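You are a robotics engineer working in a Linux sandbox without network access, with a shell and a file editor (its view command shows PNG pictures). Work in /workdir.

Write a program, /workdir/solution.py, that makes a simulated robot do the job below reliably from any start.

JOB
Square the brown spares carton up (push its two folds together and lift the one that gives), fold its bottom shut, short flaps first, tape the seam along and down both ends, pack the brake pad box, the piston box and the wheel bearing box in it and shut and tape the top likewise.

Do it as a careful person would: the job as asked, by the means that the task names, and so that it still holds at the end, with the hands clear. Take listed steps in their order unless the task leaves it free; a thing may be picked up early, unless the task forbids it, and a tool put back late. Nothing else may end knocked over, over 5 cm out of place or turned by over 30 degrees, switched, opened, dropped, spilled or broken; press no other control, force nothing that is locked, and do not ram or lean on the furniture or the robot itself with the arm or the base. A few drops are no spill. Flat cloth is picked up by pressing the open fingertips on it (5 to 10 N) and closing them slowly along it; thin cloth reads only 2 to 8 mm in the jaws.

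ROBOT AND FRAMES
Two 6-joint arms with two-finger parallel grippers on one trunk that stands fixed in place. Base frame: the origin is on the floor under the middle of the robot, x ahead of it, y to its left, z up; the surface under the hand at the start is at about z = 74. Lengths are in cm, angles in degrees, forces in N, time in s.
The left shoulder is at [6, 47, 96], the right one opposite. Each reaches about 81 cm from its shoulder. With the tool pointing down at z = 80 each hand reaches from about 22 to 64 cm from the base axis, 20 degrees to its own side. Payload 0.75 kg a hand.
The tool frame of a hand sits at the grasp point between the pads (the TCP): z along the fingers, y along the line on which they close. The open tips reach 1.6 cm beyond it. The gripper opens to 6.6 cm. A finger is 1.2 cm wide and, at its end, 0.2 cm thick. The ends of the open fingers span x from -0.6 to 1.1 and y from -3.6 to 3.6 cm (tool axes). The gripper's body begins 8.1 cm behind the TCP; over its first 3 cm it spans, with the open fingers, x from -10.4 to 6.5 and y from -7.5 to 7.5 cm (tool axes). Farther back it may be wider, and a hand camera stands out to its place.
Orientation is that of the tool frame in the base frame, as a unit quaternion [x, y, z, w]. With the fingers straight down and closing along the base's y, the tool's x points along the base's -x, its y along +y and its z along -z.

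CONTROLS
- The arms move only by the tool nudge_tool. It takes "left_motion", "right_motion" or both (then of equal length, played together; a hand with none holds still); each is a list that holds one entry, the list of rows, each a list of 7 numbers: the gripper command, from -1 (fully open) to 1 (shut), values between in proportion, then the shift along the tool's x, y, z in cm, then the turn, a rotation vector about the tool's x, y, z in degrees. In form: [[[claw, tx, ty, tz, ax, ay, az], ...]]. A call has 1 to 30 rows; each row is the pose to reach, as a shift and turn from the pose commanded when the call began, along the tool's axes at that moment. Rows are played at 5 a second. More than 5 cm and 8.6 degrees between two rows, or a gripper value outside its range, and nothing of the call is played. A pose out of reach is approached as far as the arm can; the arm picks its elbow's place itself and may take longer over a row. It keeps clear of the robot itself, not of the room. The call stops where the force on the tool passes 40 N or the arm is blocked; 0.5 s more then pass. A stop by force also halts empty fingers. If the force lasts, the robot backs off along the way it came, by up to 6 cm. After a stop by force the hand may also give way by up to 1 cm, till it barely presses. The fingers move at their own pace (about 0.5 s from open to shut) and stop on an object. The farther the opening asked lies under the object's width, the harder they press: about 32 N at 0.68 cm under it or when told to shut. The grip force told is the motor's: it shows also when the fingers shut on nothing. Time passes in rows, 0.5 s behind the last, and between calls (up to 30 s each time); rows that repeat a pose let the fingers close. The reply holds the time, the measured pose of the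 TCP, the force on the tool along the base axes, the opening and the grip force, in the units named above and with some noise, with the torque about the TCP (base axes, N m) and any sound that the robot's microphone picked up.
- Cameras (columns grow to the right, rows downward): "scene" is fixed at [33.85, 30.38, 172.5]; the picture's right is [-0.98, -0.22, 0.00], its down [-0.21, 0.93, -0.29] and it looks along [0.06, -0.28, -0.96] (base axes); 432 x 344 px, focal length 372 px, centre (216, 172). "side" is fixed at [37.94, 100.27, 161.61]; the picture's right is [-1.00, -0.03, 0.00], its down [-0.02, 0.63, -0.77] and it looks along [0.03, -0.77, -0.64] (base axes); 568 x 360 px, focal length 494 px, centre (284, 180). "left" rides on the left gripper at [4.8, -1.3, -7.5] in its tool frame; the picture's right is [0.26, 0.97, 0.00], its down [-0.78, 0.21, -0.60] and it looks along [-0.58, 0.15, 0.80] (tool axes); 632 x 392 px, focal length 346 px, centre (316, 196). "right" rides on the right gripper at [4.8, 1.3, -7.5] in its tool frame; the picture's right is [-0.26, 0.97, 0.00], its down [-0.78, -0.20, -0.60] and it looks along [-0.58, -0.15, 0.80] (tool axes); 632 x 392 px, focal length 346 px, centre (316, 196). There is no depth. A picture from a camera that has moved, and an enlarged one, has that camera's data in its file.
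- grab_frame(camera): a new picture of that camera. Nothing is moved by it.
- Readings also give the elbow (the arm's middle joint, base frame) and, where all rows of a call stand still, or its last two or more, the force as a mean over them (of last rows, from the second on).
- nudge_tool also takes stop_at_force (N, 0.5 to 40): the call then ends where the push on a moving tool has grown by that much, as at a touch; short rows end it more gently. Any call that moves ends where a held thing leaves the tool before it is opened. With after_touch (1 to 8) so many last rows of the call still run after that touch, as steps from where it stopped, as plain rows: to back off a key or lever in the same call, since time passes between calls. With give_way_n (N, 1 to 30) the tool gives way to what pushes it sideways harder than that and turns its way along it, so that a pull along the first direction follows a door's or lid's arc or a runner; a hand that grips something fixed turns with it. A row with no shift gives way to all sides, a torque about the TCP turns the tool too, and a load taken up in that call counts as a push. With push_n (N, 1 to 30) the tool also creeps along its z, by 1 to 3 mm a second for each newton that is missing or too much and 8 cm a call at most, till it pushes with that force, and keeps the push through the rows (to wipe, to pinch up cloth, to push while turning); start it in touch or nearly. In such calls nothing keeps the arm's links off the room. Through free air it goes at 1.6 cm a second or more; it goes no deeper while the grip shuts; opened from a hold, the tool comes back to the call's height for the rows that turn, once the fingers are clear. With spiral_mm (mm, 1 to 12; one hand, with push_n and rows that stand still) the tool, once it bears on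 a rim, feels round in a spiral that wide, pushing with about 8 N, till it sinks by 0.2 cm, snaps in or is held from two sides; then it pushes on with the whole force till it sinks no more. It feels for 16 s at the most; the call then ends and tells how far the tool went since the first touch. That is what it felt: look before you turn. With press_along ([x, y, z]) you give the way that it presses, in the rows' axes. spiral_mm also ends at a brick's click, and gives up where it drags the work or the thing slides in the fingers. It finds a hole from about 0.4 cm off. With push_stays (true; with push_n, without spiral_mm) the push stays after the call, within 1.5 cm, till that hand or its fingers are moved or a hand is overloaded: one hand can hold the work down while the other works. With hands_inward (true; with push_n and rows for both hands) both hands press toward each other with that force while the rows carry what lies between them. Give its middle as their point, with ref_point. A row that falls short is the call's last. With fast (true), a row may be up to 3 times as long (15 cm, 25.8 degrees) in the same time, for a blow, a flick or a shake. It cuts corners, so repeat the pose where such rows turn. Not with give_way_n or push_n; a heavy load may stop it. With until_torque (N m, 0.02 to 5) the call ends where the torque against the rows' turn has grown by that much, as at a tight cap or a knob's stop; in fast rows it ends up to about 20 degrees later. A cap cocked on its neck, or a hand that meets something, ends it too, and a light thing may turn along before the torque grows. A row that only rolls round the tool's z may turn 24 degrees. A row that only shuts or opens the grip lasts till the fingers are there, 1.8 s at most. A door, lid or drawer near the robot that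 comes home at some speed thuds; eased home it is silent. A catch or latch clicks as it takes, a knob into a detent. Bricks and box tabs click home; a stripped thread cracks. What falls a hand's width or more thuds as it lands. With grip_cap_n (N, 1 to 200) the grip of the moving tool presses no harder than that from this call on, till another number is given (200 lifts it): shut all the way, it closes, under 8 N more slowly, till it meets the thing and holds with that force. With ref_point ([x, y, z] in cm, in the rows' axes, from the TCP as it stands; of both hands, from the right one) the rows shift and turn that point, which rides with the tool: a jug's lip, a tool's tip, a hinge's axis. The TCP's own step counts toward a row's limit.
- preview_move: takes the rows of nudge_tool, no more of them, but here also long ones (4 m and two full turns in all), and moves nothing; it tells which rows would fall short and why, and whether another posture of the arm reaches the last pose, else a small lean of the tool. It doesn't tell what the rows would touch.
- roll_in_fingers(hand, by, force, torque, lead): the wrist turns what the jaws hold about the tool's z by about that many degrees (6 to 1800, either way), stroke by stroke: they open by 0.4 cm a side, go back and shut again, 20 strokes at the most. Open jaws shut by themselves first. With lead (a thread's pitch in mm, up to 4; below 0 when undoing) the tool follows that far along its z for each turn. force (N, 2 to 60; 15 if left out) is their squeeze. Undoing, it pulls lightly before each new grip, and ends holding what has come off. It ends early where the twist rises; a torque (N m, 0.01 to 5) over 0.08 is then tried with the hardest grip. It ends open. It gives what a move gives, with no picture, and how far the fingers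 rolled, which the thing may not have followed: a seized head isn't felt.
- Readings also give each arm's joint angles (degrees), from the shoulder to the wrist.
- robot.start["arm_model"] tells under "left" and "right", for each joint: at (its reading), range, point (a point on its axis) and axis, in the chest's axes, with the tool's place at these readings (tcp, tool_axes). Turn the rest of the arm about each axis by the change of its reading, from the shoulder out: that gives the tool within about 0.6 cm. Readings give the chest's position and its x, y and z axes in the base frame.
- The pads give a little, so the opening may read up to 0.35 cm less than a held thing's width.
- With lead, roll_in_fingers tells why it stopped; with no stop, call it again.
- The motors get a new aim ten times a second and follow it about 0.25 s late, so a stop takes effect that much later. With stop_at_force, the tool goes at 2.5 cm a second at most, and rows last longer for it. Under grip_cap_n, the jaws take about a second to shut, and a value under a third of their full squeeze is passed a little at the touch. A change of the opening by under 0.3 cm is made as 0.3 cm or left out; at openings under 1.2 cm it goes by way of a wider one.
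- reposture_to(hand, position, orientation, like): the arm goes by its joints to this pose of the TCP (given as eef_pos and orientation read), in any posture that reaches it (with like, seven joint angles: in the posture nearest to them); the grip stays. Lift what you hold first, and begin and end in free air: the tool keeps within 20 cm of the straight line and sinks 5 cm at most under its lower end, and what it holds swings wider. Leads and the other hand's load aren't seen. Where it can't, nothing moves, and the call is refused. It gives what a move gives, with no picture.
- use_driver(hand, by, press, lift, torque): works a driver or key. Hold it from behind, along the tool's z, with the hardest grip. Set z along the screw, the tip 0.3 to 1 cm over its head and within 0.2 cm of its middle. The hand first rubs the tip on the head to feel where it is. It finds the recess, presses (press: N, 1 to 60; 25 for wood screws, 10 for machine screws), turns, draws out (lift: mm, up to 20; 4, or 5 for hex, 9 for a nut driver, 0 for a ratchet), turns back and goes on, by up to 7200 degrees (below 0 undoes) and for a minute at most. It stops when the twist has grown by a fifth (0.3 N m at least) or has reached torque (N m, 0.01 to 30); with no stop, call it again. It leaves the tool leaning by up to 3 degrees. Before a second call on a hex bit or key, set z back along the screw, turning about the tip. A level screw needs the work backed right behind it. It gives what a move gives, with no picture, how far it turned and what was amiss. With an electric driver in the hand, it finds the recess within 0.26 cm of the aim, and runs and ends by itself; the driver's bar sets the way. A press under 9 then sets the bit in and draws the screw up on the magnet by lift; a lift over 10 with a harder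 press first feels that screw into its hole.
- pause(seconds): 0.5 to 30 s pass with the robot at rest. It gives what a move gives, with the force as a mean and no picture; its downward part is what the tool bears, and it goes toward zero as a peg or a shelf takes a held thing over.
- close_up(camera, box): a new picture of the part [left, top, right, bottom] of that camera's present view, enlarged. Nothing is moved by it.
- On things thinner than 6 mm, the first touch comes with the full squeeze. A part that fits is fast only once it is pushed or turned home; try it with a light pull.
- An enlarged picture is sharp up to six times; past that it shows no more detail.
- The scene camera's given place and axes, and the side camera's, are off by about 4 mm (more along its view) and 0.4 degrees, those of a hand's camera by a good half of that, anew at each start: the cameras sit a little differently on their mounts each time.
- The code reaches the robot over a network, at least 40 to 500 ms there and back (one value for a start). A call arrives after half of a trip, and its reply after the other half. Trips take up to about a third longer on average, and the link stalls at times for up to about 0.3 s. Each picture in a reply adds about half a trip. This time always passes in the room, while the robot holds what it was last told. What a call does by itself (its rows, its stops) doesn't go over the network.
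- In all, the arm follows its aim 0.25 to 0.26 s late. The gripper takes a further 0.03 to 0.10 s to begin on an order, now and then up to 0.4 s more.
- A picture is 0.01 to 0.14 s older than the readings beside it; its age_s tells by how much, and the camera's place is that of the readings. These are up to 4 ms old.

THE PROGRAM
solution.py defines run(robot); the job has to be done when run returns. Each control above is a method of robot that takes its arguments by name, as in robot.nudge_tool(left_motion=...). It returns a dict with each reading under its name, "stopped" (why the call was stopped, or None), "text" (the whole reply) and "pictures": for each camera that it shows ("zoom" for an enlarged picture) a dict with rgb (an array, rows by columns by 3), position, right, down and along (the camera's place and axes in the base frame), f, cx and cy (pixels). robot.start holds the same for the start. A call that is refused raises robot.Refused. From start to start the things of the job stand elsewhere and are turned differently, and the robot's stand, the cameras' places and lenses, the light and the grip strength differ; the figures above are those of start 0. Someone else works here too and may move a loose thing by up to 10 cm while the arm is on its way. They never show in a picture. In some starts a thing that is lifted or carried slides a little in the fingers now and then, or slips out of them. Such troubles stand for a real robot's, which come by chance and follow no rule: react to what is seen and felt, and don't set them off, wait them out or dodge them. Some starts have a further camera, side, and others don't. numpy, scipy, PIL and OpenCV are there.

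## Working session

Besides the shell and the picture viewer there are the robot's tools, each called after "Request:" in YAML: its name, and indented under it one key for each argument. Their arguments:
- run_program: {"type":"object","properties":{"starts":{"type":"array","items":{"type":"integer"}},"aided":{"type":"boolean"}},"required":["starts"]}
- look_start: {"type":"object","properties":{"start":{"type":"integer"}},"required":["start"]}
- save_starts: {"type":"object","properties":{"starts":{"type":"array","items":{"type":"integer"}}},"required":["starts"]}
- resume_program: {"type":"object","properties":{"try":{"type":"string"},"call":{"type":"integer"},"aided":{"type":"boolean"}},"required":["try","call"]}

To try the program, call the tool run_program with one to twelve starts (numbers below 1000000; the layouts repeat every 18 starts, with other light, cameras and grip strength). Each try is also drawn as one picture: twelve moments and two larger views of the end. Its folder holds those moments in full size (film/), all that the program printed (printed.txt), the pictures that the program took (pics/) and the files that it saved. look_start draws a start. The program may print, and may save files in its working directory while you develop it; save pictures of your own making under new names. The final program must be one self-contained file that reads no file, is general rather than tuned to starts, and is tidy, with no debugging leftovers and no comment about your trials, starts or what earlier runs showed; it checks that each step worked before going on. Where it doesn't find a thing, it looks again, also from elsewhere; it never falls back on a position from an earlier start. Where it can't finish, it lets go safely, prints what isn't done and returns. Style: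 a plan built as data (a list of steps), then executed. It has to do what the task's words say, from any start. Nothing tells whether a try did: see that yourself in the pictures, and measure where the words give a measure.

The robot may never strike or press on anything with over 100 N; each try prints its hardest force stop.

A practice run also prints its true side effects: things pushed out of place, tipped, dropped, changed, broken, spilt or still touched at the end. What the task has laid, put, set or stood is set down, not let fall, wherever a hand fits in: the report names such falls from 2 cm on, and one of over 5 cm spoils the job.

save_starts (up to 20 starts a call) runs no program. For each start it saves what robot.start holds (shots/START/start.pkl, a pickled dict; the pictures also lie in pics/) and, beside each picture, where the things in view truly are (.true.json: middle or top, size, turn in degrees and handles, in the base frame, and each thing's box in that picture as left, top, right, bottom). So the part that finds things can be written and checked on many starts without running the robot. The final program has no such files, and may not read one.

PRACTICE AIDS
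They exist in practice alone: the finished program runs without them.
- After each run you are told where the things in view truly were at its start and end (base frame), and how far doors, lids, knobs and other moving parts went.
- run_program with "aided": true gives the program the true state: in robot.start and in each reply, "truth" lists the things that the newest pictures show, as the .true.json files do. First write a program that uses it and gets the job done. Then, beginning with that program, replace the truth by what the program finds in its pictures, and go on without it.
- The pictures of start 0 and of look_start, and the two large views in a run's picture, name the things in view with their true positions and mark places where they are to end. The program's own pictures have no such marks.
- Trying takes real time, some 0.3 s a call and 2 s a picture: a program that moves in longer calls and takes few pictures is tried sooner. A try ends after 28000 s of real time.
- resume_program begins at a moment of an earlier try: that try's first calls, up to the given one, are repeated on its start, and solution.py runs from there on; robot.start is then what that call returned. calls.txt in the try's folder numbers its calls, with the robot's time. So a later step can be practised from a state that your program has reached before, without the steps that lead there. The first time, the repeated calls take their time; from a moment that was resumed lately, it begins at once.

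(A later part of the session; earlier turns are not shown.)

View /workdir/tmp/a.png

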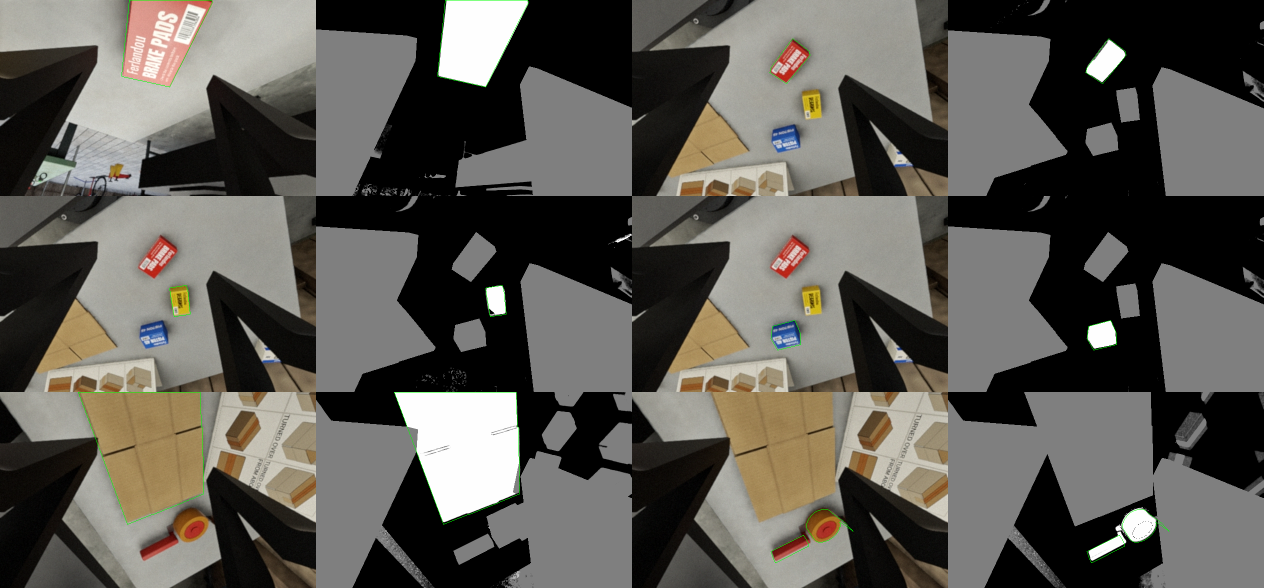

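```bash
cd /workdir && cat dev/mk.sh && cat src/j_job.py
```

```text
#!/bin/bash
# mk.sh [python lines...] : dev build
cd /workdir; cat src/[a-y]_*.py dev/dev6.py > solution.py; for a in "$@"; do if [ -f "$a" ]; then cat "$a"; else echo "$a"; fi >> solution.py; done; python3 -m py_compile solution.py && echo ok

# --------------------------------------------------------------------------- the job
FLAT_PLACE, TAPE_PLACE, PACK_PLACE = (spot_at(x, y, direction, LEVEL) for x, y, direction in
                                      ((41, -10, -90), (40.5, -16, -101), (40.5, 0.5, -90)))
WORK_PLACE = [Block(vec(41, -12, LEVEL), np.eye(3), vec(14, 23.5, 9)), Block(vec(41, 19, LEVEL), np.eye(3), vec(5.5, 8, 9))]
# Where the hand goes in the carton with each box: its place, direction and lean, and how it takes the box.
Slot = namedtuple('Slot', 'along across direction lean first_lean ahead depth on')
SLOTS = {BRAKE: Slot(-5, 3.1, 126, 32, 26, 2.2, -0.15, None), PISTON: Slot(5.5, 2.7, 47, 27, 27, 0.8, 0, None),
         BEARING: Slot(-5, 3.1, 126, 32, 32, 1.7, 0.3, BRAKE)}
FLOOR, LOWEST = 0.75, 5.4                   # heights of the carton's inner floor, and of the TCP as deep as the hand fits in


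def gap_between(points, blocks):
    """The least level distance of the points from the blocks."""
    return min((np.linalg.norm(np.maximum(np.abs((points - middle) @ axes) - half, 0), axis=1).min()
                for middle, axes, half in blocks), default=np.inf)


def footprint(spot, size):
    return spot.holds([np.mgrid[-0.5:0.5:5j, -0.5:0.5:3j, 0:1:2j].reshape(3, -1).T * size])[0]


class Job(Watcher):
    """The steps of the job. Each looks first, does what is still to do, and checks the result."""

    def __init__(self, robot):
        super().__init__(robot)
        self.packed = []

    def both(self, stages, **options):
        self.move({hand: [stage[hand] for stage in stages] for hand in HANDS}, **options)

    def ready_both(self, stages):
        self.get_ready({hand: [stage[hand] for stage in stages] for hand in HANDS}, CARTON)
        self.confirm(self.carton, *HANDS)

    @property
    def body(self):
        """The middle of the standing carton's walls."""
        return self.carton.spot.raised(MIDDLES[self.carton.form.stance])

    # ------------------------------------------------------------------ moving the carton
    def bring(self, goal):
        for _ in range(4):
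            self.see(self.carton)
            if self.carton.spot.near(goal, 2.5, 6):
                return
            if self.carton.form.stance == LYING:
                self.drag(goal)
            elif self.carton.form.stance == BOTTOM_UP:
                self.carry(goal, self.carton.form, (MIDDLES[BOTTOM_UP],) * 2, lift=1.5)
            else:
                self.carry(goal, self.carton.form, (6.5, 6.5), lean=65)
        raise Trouble('the carton could not be brought to its place')

    def drag(self, goal):
        """Slides the flat carton over the table under the right fingertips."""
        start = self.carton.spot
        come = [on_flat(start, 13), on_flat(start, 1), on_flat(start), on_flat(start, push=8)]
        slide = [on_flat(start.toward(goal, share), push=8) for share in (0.25, 0.5, 0.75, 1)]
        leave = [on_flat(goal), on_flat(goal, 5)]
        self.get_ready({'right': come + slide + leave}, CARTON)
        self.confirm(self.carton, 'right')
        self.move({'right': come[1:]}, speed=1.2, hold=2)
        self.move({'right': slide}, speed=1, spin=3, hold=2)
        self.move({'right': leave}, speed=1.2)
        self.put(self.carton, goal)

    def carry(self, goal, form, heights, rolls=(0, 0), lift=0, lean=86):
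        """Takes the carton between both hands to the goal, rolling it about its length on the way."""
        start = self.carton.spot

        def at(share, up, gap=0, push=6):
            height, roll = (a + share * (b - a) for a, b in (heights, rolls))
            return between_hands(start.toward(goal, share), height + up, roll, gap, push, lean)

        take = [at(0, 0, 3.5, 0), at(0, 0, 1, 0), at(0, 0, 0, 0), at(0, 0)]
        bring = [at(share, lift) for share in np.linspace(0, 1, 7)]
        leave = [at(1, 0.1), at(1, 0.1, 0, 0), at(1, 0.1, 3.5, 0)]
        self.ready_both(take + bring + leave)
        self.both(take[1:], speed=0.7, hold=3)
        self.both(bring, speed=1.5, spin=5)
        self.put(self.carton, goal, form)
        self.both(leave[:1], speed=0.8, hold=1)
        self.both(leave[1:], speed=0.8)

    def square(self):
        """Opens the flat carton by its two folds, and creases it past square so that it stays open."""
        self.see(self.carton)
        if self.carton.form.state >= 68:
            return
        if self.carton.form.state == FLAT:
            self.clear_work_place()
            self.bring(FLAT_PLACE)
        spot, wall = self.carton.spot, self.carton.form.state
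        front = Spot(spot.at(-7.5 * cos(wall)), spot.along)
        wall = 0 if wall == FLAT else wall

        def pushing(angle):
            return at_folds(front, angle, np.interp(angle, [16, 30, 40, 88], [10, 8, 6, 1]))

        come = [at_folds(front, wall, 0, 3, 3), at_folds(front, wall, 0, 1.5, 0.2), at_folds(front, wall)]
        rise = [pushing(angle) for angle in (12, 16, 22, 30, 40, 50, 60, 70, 80, 88) if angle > wall]
        self.ready_both(come + rise)
        self.both(come[1:2], speed=1.2)
        self.both(come[2:], speed=0.4)
        for share in (1 / 3, 2 / 3, 1):
            self.both([at_folds(front, wall, share * pushing(wall)['left'].force @ front.along)], hold=1)
        self.both([pushing(angle) for angle in (wall, wall + 3.5, wall + 7.5)], speed=0.22)
        for stage in (rise[:-5], rise[-5:]):
            self.both(stage or rise[:1], speed=0.8)
            left, right = (self.arms[hand].point(LEAD) for hand in HANDS)
            if abs(np.linalg.norm(right - left) - np.linalg.norm(np.subtract(*[way.p for way in (stage or rise[:1])[-1].values()]))) > 1.3:
                raise Trouble('the fingertips have left the folds')
        hinge = Spot(vec(*left[:2], LEVEL) + 21.3 * front.along, front.along)
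        self.both([past_square(hinge, 0)], spin=3)
        self.both([past_square(hinge, angle) for angle in (5, 10, 20, 30, 37, 43)], speed=1, hold=3)
        self.both([past_square(hinge, angle, 1) for angle in (35, 25, 15, 5, 0)], speed=1.5)
        self.move({'left': [Way(hinge.at(-25.3, 0, 1.5), at=LEAD)]}, speed=1.5)
        self.move({'right': [Way(hinge.at(up=18), at=LEAD)]}, speed=1)
        self.put(self.carton, Spot(hinge.at(-9.2), hinge.along), Form(LYING, 80))
        self.locate(self.carton)
        if self.carton.form.state < 68:
            raise Trouble('the carton has not stayed square')

    def stand_up(self):
        self.see(self.carton)
        if self.carton.form.stance == LYING:
            self.carry(PACK_PLACE, Form(BOTTOM_UP, 'open'), (7.7, MIDDLES[BOTTOM_UP]), (0, 90), lift=5.5)
            self.locate(self.carton)

    def turn_over(self):
        self.see(self.carton)
        if self.carton.form.stance == BOTTOM_UP:
            self.carry(PACK_PLACE, Form(UPRIGHT, 'open'), (8.9, 8.9), (-90, 90), lift=4.5)
            self.locate(self.carton)

    # ------------------------------------------------------------------ folding
    def fold(self):
        """Folds the short flaps in, and the long ones over them."""
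        self.see(self.carton)
        if self.carton.form.state in ('folded', 'shut'):
            return
        self.bring(PACK_PLACE)
        for flap, state in ((-1, 'front in'), (1, 'folded')):
            self.crease(flap, self.carton.form.state == 'front in')
            self.put(self.carton, self.carton.spot, self.carton.form._replace(state=state))
            self.locate(self.carton)
            if self.carton.form.state not in (state, 'folded'):
                raise Trouble('the flaps have not stayed folded')

    def crease(self, flap, shorts_down):
        """Folds the short flaps in and, holding them there, creases one long flap down over them."""
        at = partial(astride, self.body, flap)
        if shorts_down:
            come = [at(90, -4, 3.5), at(90, 2.5, 1.5)]
        else:
            come = [at(0, 5.5, 4), at(0, 5.5, 1), at(0, 5.5)]
            come += [at(angle, reach, 0, 15 / reach) for angle, reach in
                     ((8, 5.5), (20, 5.5), (35, 5.5), (50, 5.2), (65, 4.5), (80, 3.7), (92, 3))]
        down = partial(at, 100, 2.5, 0, 6)
        crease = [down(roll) for roll in range(0, 81, 10)] + [down(80, gap) for gap in (6.2, 5.7, 5.2, 4.8, 4.4)]
        leave = [down(80, 5.5), down(80), down(40), down(), at(90, 2.5, 1.5), at(90, -4, 3.5)]
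        self.ready_both(come + crease + leave)
        self.both(come[1:], speed=0.8)
        self.both(crease, speed=0.8, spin=5, hold=3)
        self.both(leave, speed=1.2)

    def shut_flaps(self):
        """Presses both long flaps flat; the left hand stays to hold them."""
        body = self.body

        def back(angle, lift=0, push=0):
            p, force = on_long_flap(body, 1, 5.5, 5, angle, lift, push)
            return Way(p, leaning(-body.along, 45), SHUT, force, PAD)

        def front(angle, lift=0, push=0):
            p, force = on_long_flap(body, -1, 0.3, 6, angle, lift, push)
            return holding(body)._replace(p=p, force=force)

        come = [{'left': front(25, 4), 'right': back(25, 4)}, {'left': front(30, 0.5), 'right': back(28, 1)}]
        first = [back(angle, 0, push) for angle, push in ((30, 0.5), (40, 1.5), (52, 2.5), (65, 3.5), (78, 4), (90, 6))]
        second = [front(angle, 0, push) for angle, push in ((38, 1), (50, 2), (63, 3), (75, 3.5), (85, 3.5))]
        second += [holding(body, lift=0.5, push=3), holding(body, push=8), holding(body)]
        leave = [back(90), back(90, 3), back(90, 8)]
        self.ready_both(come + [{'left': second[0], 'right': way} for way in first + leave]
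                        + [{'left': way, 'right': leave[-1]} for way in second])
        self.both(come[1:], speed=1.2)
        self.move({'right': first}, speed=0.8)
        self.move({'left': second}, speed=0.7, hold=1)
        self.move({'right': leave}, speed=1.5)
        self.put(self.carton, self.carton.spot, self.carton.form._replace(state='shut'))

    # ------------------------------------------------------------------ taping
    def tape(self):
        """Lays one strip up one end, along the seam and down the other end."""
        self.see(self.carton)
        if self.carton.form.state == 'shut' and self.tape_shows():
            return
        self.see(self.gun)
        self.bring(TAPE_PLACE)
        self.shut_flaps()
        self.take_gun()
        self.start_strip()
        self.end_strip()
        self.return_gun()
        self.move({'left': [holding(self.body, -2, 0.5, 0, 0), holding(self.body, -2, 0, 9, 0)]}, speed=1.5)
        if not self.tape_shows():
            raise Trouble('the tape does not hold the seam and both ends')

    def roller(self, *place, **options):
        return with_roller(self.arms['right'].hold, self.body, *place, **options)

    def take_gun(self):
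        """Lifts the gun by its handle, so that it swings down in the fingers and hangs from them."""
        arm, at = self.arms['right'], partial(on_gun, self.gun.spot)
        come = [at(0, 4, 7)._replace(claw=OPEN), at(0, 4, 0.2)]
        rise = [at(tilt, 4 + tilt / 2, 0.2) for tilt in (10, 20, 30, 40, 50, 58)] + [at(58, 34, 6)]
        self.get_ready({'right': come + rise}, GUN)
        self.confirm(self.gun, 'right')
        self.grasp('right', self.gun, self.gun.spot, come[1], 2.1, 200)
        arm.load = GUN_MASS / 2, np.zeros(3)
        self.move({'right': rise}, speed=1.8)
        arm.hold = arm.hold.moved(0, 0, 98 - arm.hold.pivot)
        self.see_gun()
        if arm.hold.pivot < PIVOT - 3:
            self.move({'right': [at(58, 34 + PIVOT - arm.hold.pivot, 6)]}, spin=2, hold=2)
            self.see_gun()

    def see_gun(self):
        arm = self.arms['right']
        self.see_hold('right')
        arm.load = GUN_MASS, arm.hold.points(GUN_MIDDLE)

    def return_gun(self):
        """Stands the gun on its nose where it lay, and lays it down."""
        arm, at = self.arms['right'], partial(on_gun, self.gun.spot)
        lean = arm.hold.pivot - 64
        self.move({'right': [at(64, lean, 7), at(64, lean, 1)]}, speed=2, spin=4)
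        arm.load = GUN_MASS / 2, np.zeros(3)
        self.move({'right': [at(tilt, 4 + (lean - 4) * tilt / 64, 0.2) for tilt in (55, 45, 35, 25, 15, 6, 0)]}, speed=1.5)
        self.release('right', self.gun.spot, at(0, 4, 8))

    def start_strip(self):
        """Sticks the tape to the left end and rolls it up and along the seam."""
        roller, hold = self.roller, partial(holding, self.body)
        self.move({'right': [roller(26, 0, 20, across=7), roller(15, 3, 35, across=9), roller(0, 3, 45, across=11),
                             roller(-14, 3, 45, across=9), roller(-15.5, 2, 38)]})
        self.see_gun()
        self.move({'right': [roller(-14.2, -1, 28), roller(-13.2, -5.6, 15)]}, speed=1.5)
        self.mark('wall')
        self.move({'right': [roller(-11.85, -5.6, 15, (push, 0)) for push in (0, 4, 9)],
                   'left': [hold(brace=brace) for brace in (0, -1, -3.5)]}, speed=0.4, hold=4)
        self.mark('stick')
        self.move({'right': [roller(-11.85, -4, 17, (7.5, 2)), roller(-11.85, -1.2, 23, (7, 3))]}, speed=0.4)
        self.mark('up')
        self.move({'right': [roller(-11.85, -0.2, 24, (4, 2)), roller(-11.6, 0.8, 24, (3, 0.5)), roller(-10.6, 1, 24, (2, -1)),
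                             roller(-9, 1, 24, (1.5, -2.5))],
                   'left': [hold(brace=-1.5), hold()]}, speed=0.3)
        self.mark('edge')
        self.move({'left': [hold(push=0), hold(0, 0.5, 0.8, 0), hold(0, -6.2, 0.8, 0), hold(0, -6.2, 0, 11)]}, speed=1)
        self.move({'right': [roller(along, 1, slant, (4, -8)) for along, slant in ((-8, 24), (0, 27), (8, 34))],
                   'left': [hold(0, -6.2, 0, 11, -1.5)]}, speed=0.6)
        self.mark('top')

    def end_strip(self):
        """Rolls the tape over the right edge and down that end, and cuts it there."""
        roller, hold = self.roller, partial(holding, self.body, -2, 0.5)
        self.move({'left': [holding(self.body, 0, -6.2, lift, 0) for lift in (0, 1)] + [hold(1, 0), hold()]}, speed=1)
        self.move({'right': [roller(9.5, 1, 40, (3.5, -7)), roller(11, 1, 44, (2.5, -3)), roller(13.2, 1, 48, (1, 0))]},
                  speed=0.4, spin=2)
        self.move({'right': [roller(13.2, -1.2, 54), roller(11.85, -1.2, 54), roller(11.85, -1.2, 54, (-6, -1))],
                   'left': [hold(), hold(), hold(brace=3)]}, speed=0.4, hold=2)
        self.mark('over')
        self.heard = ''
        for depth, slant in ((3, 54), (4, 54), (4.8, 54), (5.3, 50), (5.3, 44), (5.3, 38), (5.3, 30)):
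            self.move({'right': [roller(11.85, -depth, slant, (-6, -2))]}, speed=0.4, spin=2)
            self.mark(f'down{depth}_{slant}')
            if 'snap' in self.heard:
                break
        self.move({'right': [roller(11.85, -depth, slant), roller(14.5, -depth + 0.5, slant), roller(19, 1, 25)],
                   'left': [hold()]}, speed=1)

    def tape_shows(self):
        """Looks at both ends of the carton. Tells whether its flaps are shut under a strip that runs down each end."""
        body, views = self.body, []
        for hand, side in SIDES.items():
            views += self.views_from(hand, (self.viewpoint(hand, body.at(-side * far, -aside, up), body.at(-side * 7, 0, 4), spin)
                                            for far, aside, up in ((32, 6, 22), (28, 8, 26), (24, 8, 28)) for spin in (0, 40, -40)))
        if len(views) < 2 or not self.match(self.carton, views, self.forms_of(self.carton)):
            raise Trouble('the carton could not be made out from its ends')
        body, shares = self.body, []
        for view, side in zip(views, SIDES.values()):
            score = likeness(view, ['tape'])
            for start, end in (((0, 5.3), (10, 5.3)), ((10.9, 4.5), (10.9, 2))):
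                points = [body.at(-side * along, across, up) for along, up in np.linspace(start, end, 10) for across in (-0.6, 0.6)]
                shares.append((cv2.remap(score, np.float32([view.pixels(np.array(points))]), None, cv2.INTER_NEAREST) > 0).mean())
        self.last_shares = shares
        return self.carton.form.state == 'shut' and min(shares) > 0.7

    # ------------------------------------------------------------------ boxes
    def grasp(self, hand, thing, spot, way, width, squeeze):
        arm = self.arms[hand]
        self.move({hand: [way]}, speed=1.5)
        self.move({hand: [Way(None, claw=SHUT)]}, hold=5, grip_cap_n=squeeze)
        if abs(self.width(hand) - width) > 0.6:
            raise Trouble(f'the fingers have not closed on the {thing.name}')
        p, R = arm.pose
        middle = R.T @ (spot.middle - p)
        arm.hold = Hold(thing, middle * (1, 0, 1), leaning(X, math.degrees(math.acos(-R[2, 2]))).T)
        del self.blocks[thing.name]

    def release(self, hand, spot, away, claw=OPEN):
        arm = self.arms[hand]
        thing, arm.hold, arm.load = arm.hold.thing, None, None
        self.move({hand: [Way(None, claw=claw)]}, hold=4)
        self.put(thing, spot)
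        self.move({hand: [away._replace(claw=claw)]}, speed=1.5)

    def pick(self, hand, box, spot, ways):
        self.get_ready({hand: ways}, box.name)
        self.confirm(box, hand)
        self.grasp(hand, box, spot, ways[1], box.form[1], 15)
        self.move({hand: ways[2:]}, speed=1.5)

    def set_down(self, hand, spot):
        """Sets the held box on the table, level."""
        arm = self.arms[hand]

        def at(lift):
            R = spot.axes @ arm.hold.axes.T
            return Way(spot.at(up=lift) - R @ arm.hold.origin, R)

        self.get_ready({hand: [at(5), at(0)]}, 'table')
        with suppress(Trouble):
            self.see_hold(hand)
        down = at(-0.05)
        self.move({hand: [at(1.5), down]}, speed=1, hold=1)
        self.release(hand, spot, Way(down.p - 6 * down.R[:, 2] + Z))

    def can(self, hand, ways, *skip):
        with suppress(NoRoom):
            return self.posture_for(hand, ways, skip, 8) is not None
        return False

    def into_carton(self, box, spot, height=LOWEST):
        slot = SLOTS[box.name]
        R = leaning(about_z(slot.direction) @ spot.along, slot.lean)
        return [Way(spot.at(slot.along, slot.across, up), R) for up in (19 + box.form[2], height)]

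    def packing_grasps(self, box, spot, carton):
        """Hands and ways that take a box standing at the spot as its place in the carton needs."""
        slot = SLOTS[box.name]
        for hand in HANDS:
            for way in (1, -1):
                end = Spot(spot.middle, way * spot.along)
                ways = on_box(end, slot.first_lean, min(slot.ahead, box.form[0] / 4), box.form[2] - slot.depth)
                if self.can(hand, ways, box.name) and self.can(hand, self.into_carton(box, carton), CARTON, box.name):
                    yield hand, end, ways

    def in_the_way(self, spot, size, more=0):
        track = [block for share in (0, 0.33, 0.67, 1)
                 for block in blocks_round(self.carton.spot.toward(FLAT_PLACE, share), [np.vstack(self.carton.shape)])]
        return gap_between(footprint(spot, size), WORK_PLACE + track) < 0.5 + more

    def clear_work_place(self):
        """Sets aside the boxes that stand where the carton and the hands have to go."""
        boxes = sorted((self.things[name] for name in BOXES), key=lambda box: -box.spot.middle[1])
        for box in boxes:
            if self.in_the_way(box.spot, box.form):
                self.set_aside(box, lambda spot: not self.in_the_way(spot, box.form, 1))

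    def set_aside(self, box, suits):
        """Moves a box to the nearest free and suitable spot of the table from which it can be packed."""
        self.see(box)
        height = max(2.3, box.form[2] - 1.2)
        ends = [Spot(box.spot.middle, way * box.spot.along) for way in (1, -1)]
        grasps = [(hand, end, lean) for lean in (20, 35, 5, 50) for hand in HANDS for end in ends
                  if self.can(hand, on_box(end, lean, 0, height), box.name)]
        others = [block for name, blocks in self.blocks.items() if name not in ('table', 'platform', box.name) for block in blocks]
        places = sorted(((x, y) for x in range(24, 65, 2) for y in range(-40, 60, 2)),
                        key=lambda place: np.linalg.norm(place - box.spot.middle[:2]))
        for x, y in places:
            for direction in (0, -30, 30, -60, 60, -90):
                spot = spot_at(x, y, direction, LEVEL)
                points = footprint(spot, box.form)
                if not suits(spot) or gap_between(points, others) < 3 or self.table_round(points) < 3:
                    continue
                if next(self.packing_grasps(box, spot, PACK_PLACE), None):
                    for hand, end, lean in grasps:
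                        if self.can(hand, on_box(spot, lean, 0, height), box.name):
                            self.pick(hand, box, end, on_box(end, lean, 0, height))
                            self.set_down(hand, spot)
                            self.locate(box)
                            return
        raise Trouble(f'there is no place to set the {box.name} aside')

    def pack(self, name):
        box, slot = self.things[name], SLOTS[name]
        self.bring(PACK_PLACE)
        if not box.fresh and self.lies_in_carton(box):
            return
        self.see(box)
        if not next(self.packing_grasps(box, box.spot, self.carton.spot), None):
            self.set_aside(box, lambda spot: True)
        grasp = next(self.packing_grasps(box, box.spot, self.carton.spot), None)
        if grasp is None:
            raise Trouble(f'the {name} cannot be taken as the carton needs')
        hand, end, ways = grasp
        arm = self.arms[hand]
        self.pick(hand, box, end, ways)
        self.get_ready({hand: self.into_carton(box, self.carton.spot)}, CARTON, 'table')
        slide, _, swing = self.see_hold(hand)
        if abs(slide) > 1 or abs(swing) > 12:
            raise Trouble(f'the {name} has slid in the fingers')
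        below = -(arm.hold.points(box.shape[0]) @ arm.pose_of(arm.aim)[1].T)[:, 2].min()
        floor = FLOOR + (self.things[slot.on].form[2] if slot.on else 0)
        above, down = self.into_carton(box, self.carton.spot, max(LOWEST, floor + below))
        self.move({hand: [down]}, speed=1.2, hold=2)
        self.release(hand, self.carton.spot, above, max(OPEN, claw_for(self.width(hand) + 1)))
        del self.blocks[name]
        if not self.lies_in_carton(box):
            raise Trouble(f'the {name} does not show in the carton')

    def lies_in_carton(self, box):
        views = self.locate(self.carton)
        inside = self.carton.spot.holds([CORNERS * (10, 7, 4) + 5 * Z])
        return max((likeness(view, box.colours)[cover(view, inside) > 0] > 0.5).sum() for view in views) > 400

    # ------------------------------------------------------------------ ending
    def withdraw(self):
        for hand in HANDS:
            self.stand_back(hand)

    def recover(self):
        """Puts down what the hands hold, and takes them away from the work."""
        for thing in self.things.values():
            thing.fresh = False
        for hand in reversed(HANDS):
            arm = self.arms[hand]
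            if arm.hold and self.width(hand) < 1:
                self.put(arm.hold.thing, arm.hold.thing.spot)
                arm.hold = arm.load = None
            if arm.hold:
                self.move({hand: [Way(arm.pose_of(arm.aim)[0] + 5 * Z)]}, speed=1)
                self.return_gun() if arm.hold.thing is self.gun else self.set_down(hand, arm.hold.thing.spot)
        self.move({hand: [Way(None)] for hand in HANDS}, hold=1)
        for hand, arm in self.arms.items():
            p, R = arm.pose_of(arm.aim)
            if self.gauge(hand)(arm.aim) < 2:
                with suppress(NoRoom):
                    self.move({hand: [Way(p - 4 * R[:, 2] + Z)]}, speed=1)
```

```bash
cd /workdir && cat src/y_plan.py src/z_run.py src/i_poses.py && cat dev/dev6.py && wc -l src/*.py
```

```text
# --------------------------------------------------------------------------- the plan
Step = namedtuple('Step', 'words action')
PLAN = [Step('calibrate the arms', Job.calibrate),
        Step('find the things', Job.survey),
        Step('square the carton up', Job.square),
        Step('stand it bottom up', Job.stand_up),
        Step('fold its bottom shut', Job.fold),
        Step('tape its bottom', Job.tape),
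        Step('turn it over', Job.turn_over),
        *[Step(f'pack the {name}', partial(Job.pack, name=name)) for name in BOXES],
        Step('fold its top shut', Job.fold),
        Step('tape its top', Job.tape),
        Step('take the hands away', Job.withdraw)]
TRIES = 4


def carry_out(job, step):
    """Tells whether the step worked; after a trouble the hands let go safely and try anew."""
    for _ in range(TRIES):
        try:
            step.action(job)
            return True
        except (Trouble, job.robot.Refused) as trouble:
            print(f'Trouble at "{step.words}": {trouble}')
            with suppress(Trouble, job.robot.Refused):
                job.recover()
    return False


def run(robot):
    job = Job(robot)
    for number, step in enumerate(PLAN):
        if not carry_out(job, step):
            with suppress(Trouble, robot.Refused):
                job.withdraw()
            print('Not done:', '; '.join(step.words for step in PLAN[number:]))
            return
    print('The job is done.')

# --------------------------------------------------------------------------- poses of the hands at the work
LEAD = vec(0, 0, 1.7)                       # the front corner of leaning fingertips
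PAD = vec(0.8, 0, 1.7)                      # where leaning fingertips bear on something level
GRASP, PIVOT = 1.6, 105                     # where the fingers take the gun's handle, and its angle in them at work


def on_flat(spot, lift=0, push=0):
    """The open fingertips on the middle of the flat carton."""
    return Way(spot.at(up=0.7 + lift), leaning(spot.across, 0), OPEN, -push * Z, TIP)


def at_folds(front, wall, push=0, gap=0, lift=0):
    """Shut fingertips in the two folds of the lying carton, whose walls stand at that angle to its lower long wall."""
    left, right = (np.interp(wall, [20, 90], leans) for leans in ([22, 40], [15, 30]))
    under = np.interp(wall, [0, 12, 60, 90], [0.16, -0.35, -0.35, 0])
    return {'left': Way(front.at(-10.5 - 0.3 * sin(wall) - gap, 0, sin(left) - 0.25 + lift), leaning(front.along, left),
                        SHUT, push * front.along - min(push, 1.5) * Z, LEAD),
            'right': Way(front.at(10.55 + 15 * cos(wall) + gap, 0, 15 * sin(wall) + under + lift), leaning(-front.along, right),
                         SHUT, -push * front.along, LEAD)}


def past_square(hinge, angle, push=1.5):
    """The left fingertips lift the long wall about its hinge while the right ones pin the short wall upright."""
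    wall = hinge.along * cos(angle) - Z * sin(angle)
    return {'left': Way(hinge.at(up=0.45) - 21.3 * wall, leaning(hinge.along, 54), SHUT, push * wall, LEAD),
            'right': Way(hinge.at(up=15.15), leaning(-hinge.along, 30), SHUT, -7 * Z, LEAD)}


def between_hands(spot, height, roll=0, gap=0, push=0, lean=86):
    """Both hands with spread fingertips on the carton's short walls, rolled about its length."""
    return {hand: Way(spot.at(-side * (10.9 + gap), 0, height), turn(-spot.along, roll) @ leaning(side * spot.along, lean),
                      claw_for(3.3), side * push * spot.along, TIP) for hand, side in SIDES.items()}


def astride(body, flap, angle, reach, lift=0, push=0, roll=0, gap=6.6):
    """Both open hands astride the ends of a long flap (-1 front, 1 back), the inner fingertip on the short flap."""
    ways = {}
    for hand, side in SIDES.items():
        inward = side * body.along
        normal, outward = Z * sin(angle) - inward * cos(angle), inward * sin(angle) + Z * cos(angle)
        R = leaning(inward, 55)
        outer = flap * np.sign(R[:, 1] @ body.across)
        ways[hand] = Way(body.at(-side * 10.67, flap * 2.48, 4.7) + reach * outward + (0.3 + lift) * normal,
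                         R @ about_z(outer * roll), claw_for(gap), -push * normal, vec(0.6, -outer * (gap / 2 + 0.1), 1.7))
    return ways


def on_long_flap(body, flap, along, reach, angle, lift=0, push=0):
    """A point on the outside of a long flap, and a push there."""
    inward = -flap * body.across
    normal, outward = Z * sin(angle) - inward * cos(angle), inward * sin(angle) + Z * cos(angle)
    return body.at(along, flap * 7.68, 5.05) + reach * outward + (0.25 + lift) * normal, -push * normal


def holding(body, along=0.3, across=1.6, lift=0, push=15, brace=0):
    """The shut left fingers, camera up, lying across the seam from the front."""
    skew, lean = (np.interp(across, [-6.2, -1], ends) for ends in ([32, 18], [42, 63]))
    R = leaning(body.along * sin(skew) + body.across * cos(skew), lean) @ about_z(180)
    return Way(body.at(along, across, 5.3 + lift), R, SHUT, brace * body.along - push * Z, LEAD)


def on_gun(spot, tilt, lean, lift=0):
    """The hand on the gun's handle while the gun stands on its nose, tilted up by that angle."""
    length = 24.75 - GRASP
    return Way(spot.at(GRASP + length * (1 - cos(tilt)) + 2.9 * sin(tilt), 0, length * sin(tilt) + 2.9 * cos(tilt) + lift),
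               leaning(spot.along, lean))


def with_roller(hold, body, along, up, slant, push=(0, 0), across=0):
    """The gun's roller at a place measured from the seam's middle, the handle ahead by the slant; allows for the grip's give."""
    force = push[0] * body.along + push[1] * Z
    u, v = -Z * cos(slant) - body.along * sin(slant), Z * sin(slant) - body.along * cos(slant)
    R = np.column_stack([u, v, cross(u, v)]) @ hold.axes.T
    roller, middle = hold.points(ROLLER), hold.points(GUN_MIDDLE)
    moment = (cross(R @ roller, -force) + cross(R @ middle, -9.81 * GUN_MASS * Z)) @ cross(u, v) / 100
    give = turn(hold.axes[:, 2], np.sign(moment) * np.interp(abs(moment), [0, 0.5, 0.9, 1.3, 2.5], [0, 1.8, 5.5, 7, 8]))
    return Way(body.at(along, across, 5.25 + up), R @ give.T, SHUT, force, give @ roller)


def on_box(spot, lean, ahead, height):
    """Ways to a box along the open fingers, and up with it."""
    R, p = leaning(spot.along, lean), spot.at(ahead, 0, height)
    return [Way(p - 7 * R[:, 2], R, OPEN), Way(p, R), Way(p + 6 * Z, R)]
# ---------------------------------------------------------------- dev helpers
import pickle, os, sys, time, traceback
from PIL import Image
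np.set_printoptions(precision=2, suppress=True, linewidth=160)
_LOG = open('log.txt', 'w'); _print = print
def print(*a): _LOG.write(' '.join(str(x) for x in a) + '\n'); _LOG.flush()
def fm(v, n=1): return '(' + ' '.join(f'{x:.{n}f}' for x in np.ravel(v)).replace('-0 ', '0 ') + ')'
FROM = None; MARKS = True; UNTIL = 99; KEEP = True
class Dev(Job):
    def __init__(s, robot):
        s.truth = {}; s.hist = {}; s.mem = {}; s.nview = 0; s.tag = ''; s.vlog = []; s.stepno = 0
        super().__init__(robot)
        if FROM:
            hist = pickle.load(open(f'/workdir/runs/{FROM}/state.pkl', 'rb')); t = robot.start['clock']
            k = min(hist, key=lambda x: abs(x - t)); tr = s.truth; fresh = s.things; s.__dict__.update(pickle.loads(hist[k])); s.truth.update(tr)
            for n, th in s.things.items(): th.forms, th.colours = fresh[n].forms, fresh[n].colours
            s.hist = {a: v for a, v in hist.items() if a <= k}; print('resumed', t, k); s.take(robot.start)
    def note(s, r):
        for t in r.get('truth', []) or []: s.truth[t['name'].replace('brown spares carton', 'C').replace('red tape', 'tape')] = dict(t, seen=getattr(s,'reply',r)['clock'])
        ex = [f'{k}={r[k]}' for k in r if 'cx and cy' not in k and not k.startswith(('stops so', 'left_', 'right_', 'chest', 'left joints', 'right joints')) and k not in ('stopped', 'text', 'clock', 'truth', 'pictures', 'arm_model', 'taken')]
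        if r.get('stopped'): ex.append('STOPPED ' + str(r['stopped']))
        if ex: print('   >>', r.get('clock'), ex)
    def take(s, r):
        s.note(r); return super().take(r)
    def save(s):
        s.hist[s.reply['clock']] = pickle.dumps({k: v for k, v in s.__dict__.items() if k not in ('robot', 'reply', 'hist', 'vlog', 'last_fit')})
    def dump(s):
        pickle.dump(s.hist, open('state.pkl', 'wb'))
        for d in s.vlog:
            for k in ('tints', 'features'): d['view'].__dict__.pop(k, 0)
        if KEEP: pickle.dump((s.arms, s.vlog, s.bare), open('views.pkl', 'wb'))
    def snap(s, hand):
        robot = s.robot
        class Tap:
            def grab_frame(_, **k): r = robot.grab_frame(**k); s.note(r); return r
        s.robot = Tap()
        try: v = super().snap(hand)
        finally: s.robot = robot
        f = sys._getframe(1); names = []
        while f and len(names) < 6: names.append(f.f_code.co_name); f = f.f_back
        s.tag = next((n for n in names if n in ('calibrate', 'survey', 'locate', 'confirm', 'see_hold', 'tape_shows')), '')
        s.nview += 1; s.vlog.append(dict(n=s.nview, tag=s.tag, t=s.reply['clock'], view=v, truth=dict(s.truth), blocks=dict(s.blocks), hold=s.arms[hand].hold, things={n: (t.spot, t.form) for n, t in s.things.items()}))
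        if s.tag != 'calibrate': Image.fromarray(v.rgb).save(f'v{s.nview:03d}{s.tag[:4]}{hand[0]}.jpg', quality=85)
        return v
    def pic(s, cam, name=None, box=None):
        r = s.robot.grab_frame(camera=cam) if box is None else s.robot.close_up(camera=cam, box=[int(b) for b in box]); s.note(r)
        p = r['pictures'][cam if box is None else 'zoom']
        if name: Image.fromarray(p['rgb']).save(name + '.png')
        return p
    def zoom(s, cam, Xp, half, name=None):
        p = s.mem.get(cam)
        if p is None: p = s.mem[cam] = {k: (v.shape if k == 'rgb' else v) for k, v in s.pic(cam).items()}
        d = np.asarray(Xp) - p['position']; z = d @ p['along']; u = p['cx'] + p['f'] * (d @ p['right']) / z; v = p['cy'] + p['f'] * (d @ p['down']) / z
        H, W = p['rgb'][:2]; r = half * p['f'] / z; rw = r * W / H
        try: return s.pic(cam, name, [max(0, u - rw), max(0, v - r), min(W, u + rw), min(H, v + r)])
        except s.robot.Refused: return s.pic(cam, name)
    def true_pose(s, name):
        T = s.truth
        if name == CARTON:
            if 'C' in T and 'C back wall' in T: return (vec(*T['C']['centre']) + T['C back wall']['centre']) / 2, T['C']['yaw']
        elif name in T: return vec(*(T[name]['handles'][0] if name == GUN else T[name]['centre'])), T[name]['yaw']
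    def flaps(s):
        T = s.truth; o = 'W' + fm([T['C ' + k]['now'] for k in ('left wall', 'right wall') if 'C ' + k in T][:1], 0)
        for e in ('bottom', 'top'): o += ' ' + e[0] + fm([T.get(f'C {k} {e} flap', {'now': np.nan})['now'] for k in ('left', 'right', 'front', 'back')], 0)
        return o if 'C' in T else ''
    def convinces(s, thing, form, fits):
        ok = super().convinces(thing, form, fits); f = fits[form]; tp = s.true_pose(thing.name)
        e = '' if tp is None else 'err' + fm([*(f.values[:2] - tp[0][:2]), wrap(f.values[2] - tp[1], 180)], 2)
        rest = sorted((g.best - f.best, k) for k, g in fits.items() if k != form)[-1:]
        print(f"  [{s.reply['clock']:.0f}] v{s.nview} {'ok ' if ok else 'NO '}{thing.name[:6]} {form[1] if thing.name == CARTON else '' if form == next(iter(thing.forms)) else form} {fm(f.values)} {e} mis {f.misfit:.3f} firm {f.firmness((.6, .6, 4)):.0f}",
              *[f'next {k[1]} {d:.0f} {s.flaps()}' for d, k in rest if thing.name == CARTON])
        return ok
    def judge(s, thing, wrong, seen):
        tp = s.true_pose(thing.name); e = '' if tp is None else 'err' + fm([*(thing.spot.middle - tp[0])[:2], wrap(heading(thing.spot.along) - tp[1], 180)], 2)
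        print(f"  [{s.reply['clock']:.0f}] v{s.nview} confirm {thing.name[:6]} {wrong}/{seen} {e}"); super().judge(thing, wrong, seen)
    def see_hold(s, hand):
        try: return super().see_hold(hand)
        finally:
            a = s.arms[hand]; f = s.__dict__.get('last_fit'); p, R = a.pose; n = a.hold.thing.name; o = ''
            if n in s.truth:
                t = s.truth[n]; own = vec(0, 0, 2.9) if n == GUN else vec(0, 0, a.hold.thing.form[2] / 2); tp = s.true_pose(n)[0]
                o = 'err' + fm(a.hold.points(own) - R.T @ (tp - p))
                if n == GUN: d = R.T @ (vec(*t['centre']) - tp); o += f' piv {a.hold.pivot:.1f} true {heading((-d[0], d[2])):.1f}'
            if f: print(f"  [{s.reply['clock']:.0f}] v{s.nview} hold {n[:6]} {fm(f.values)} mis {f.misfit:.3f} w {s.width(hand)} {o}")
    def tape_shows(s):
        r = super().tape_shows(); print('  tape', r, fm(s.last_shares, 2)); return r
    def state(s, tag='', hands=''):
        o = f'  [{s.reply["clock"]:.1f}] {tag} '; tp = s.true_pose(CARTON)
        if tp: o += f"C{fm(tp[0])} y{tp[1]:.0f} " + s.flaps()
        for h in hands:
            h = {'l': 'left', 'r': 'right'}[h]; a = s.arms[h]; p, R = a.pose_of(a.aim); m = a.point(a.at)
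            o += f" |{h[0]} e{fm(m - p - R @ a.at)} F{fm(s.reply.get(h + '_mean force', s.reply[h + '_contact_force']), 0)}"
        print(o.replace('-0)', '0)'))
    def mark(s, tag):
        a = s.arms['right']; r = a.point(a.at); o = ''
        if MARKS:
            s.n = getattr(s, 'n', 0) + 1; s.zoom('scene', r, 16, f'm{s.n:02d}{tag}')
            if GUN in s.truth and a.hold:
                t = s.truth[GUN]; H = vec(*t['handles'][0]); d = unit(t['centre'] - H); w = unit(cross(d, a.pose[1][:, 1])); u = turn(w, -10.25) @ d
                c, y = s.true_pose(CARTON); b = spot_at(*c[:2], -90 + wrap(y + 90, 180), c[2] + 5.25)
                o = 'roller' + fm((H + 23.75 * u - 3.55 * cross(w, u) - b.middle) @ b.axes) + ' slant %.0f' % math.degrees(math.atan2(-u @ b.along, -u[2]))
        s.state(tag + ' ' + o, 'lr')
def main(b):
    while b.stepno < min(len(PLAN), UNTIL):
        step = PLAN[b.stepno]; b.save(); print(f"== {b.stepno} [{b.reply['clock']:.1f}] {step.words}")
        if not carry_out(b, step): print('GAVE UP'); break
        b.stepno += 1
    b.save(); _print('reached step', b.stepno, 'of', len(PLAN))
def run(robot):
    import types; m = types.ModuleType(__name__); m.__dict__.update(globals()); sys.modules[__name__] = m
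    b = Dev(robot); t = time.time()
    try: main(b)
    except Trouble as e: print('TROUBLE', e, traceback.format_exc()[-500:])
    except Exception as e: print('CRASH', traceback.format_exc()[-1500:])
    print('real', round(time.time() - t), 'clock', b.reply['clock']); b.dump()
  123 src/a_geom.py
  251 src/b_arm.py
  142 src/c_room.py
  120 src/d_cal.py
   73 src/e_fit.py
   98 src/f_look.py
   98 src/g_things.py
  133 src/h_find.py
   84 src/i_poses.py
  452 src/j_job.py
   28 src/y_plan.py
   11 src/z_run.py
 1613 total
```

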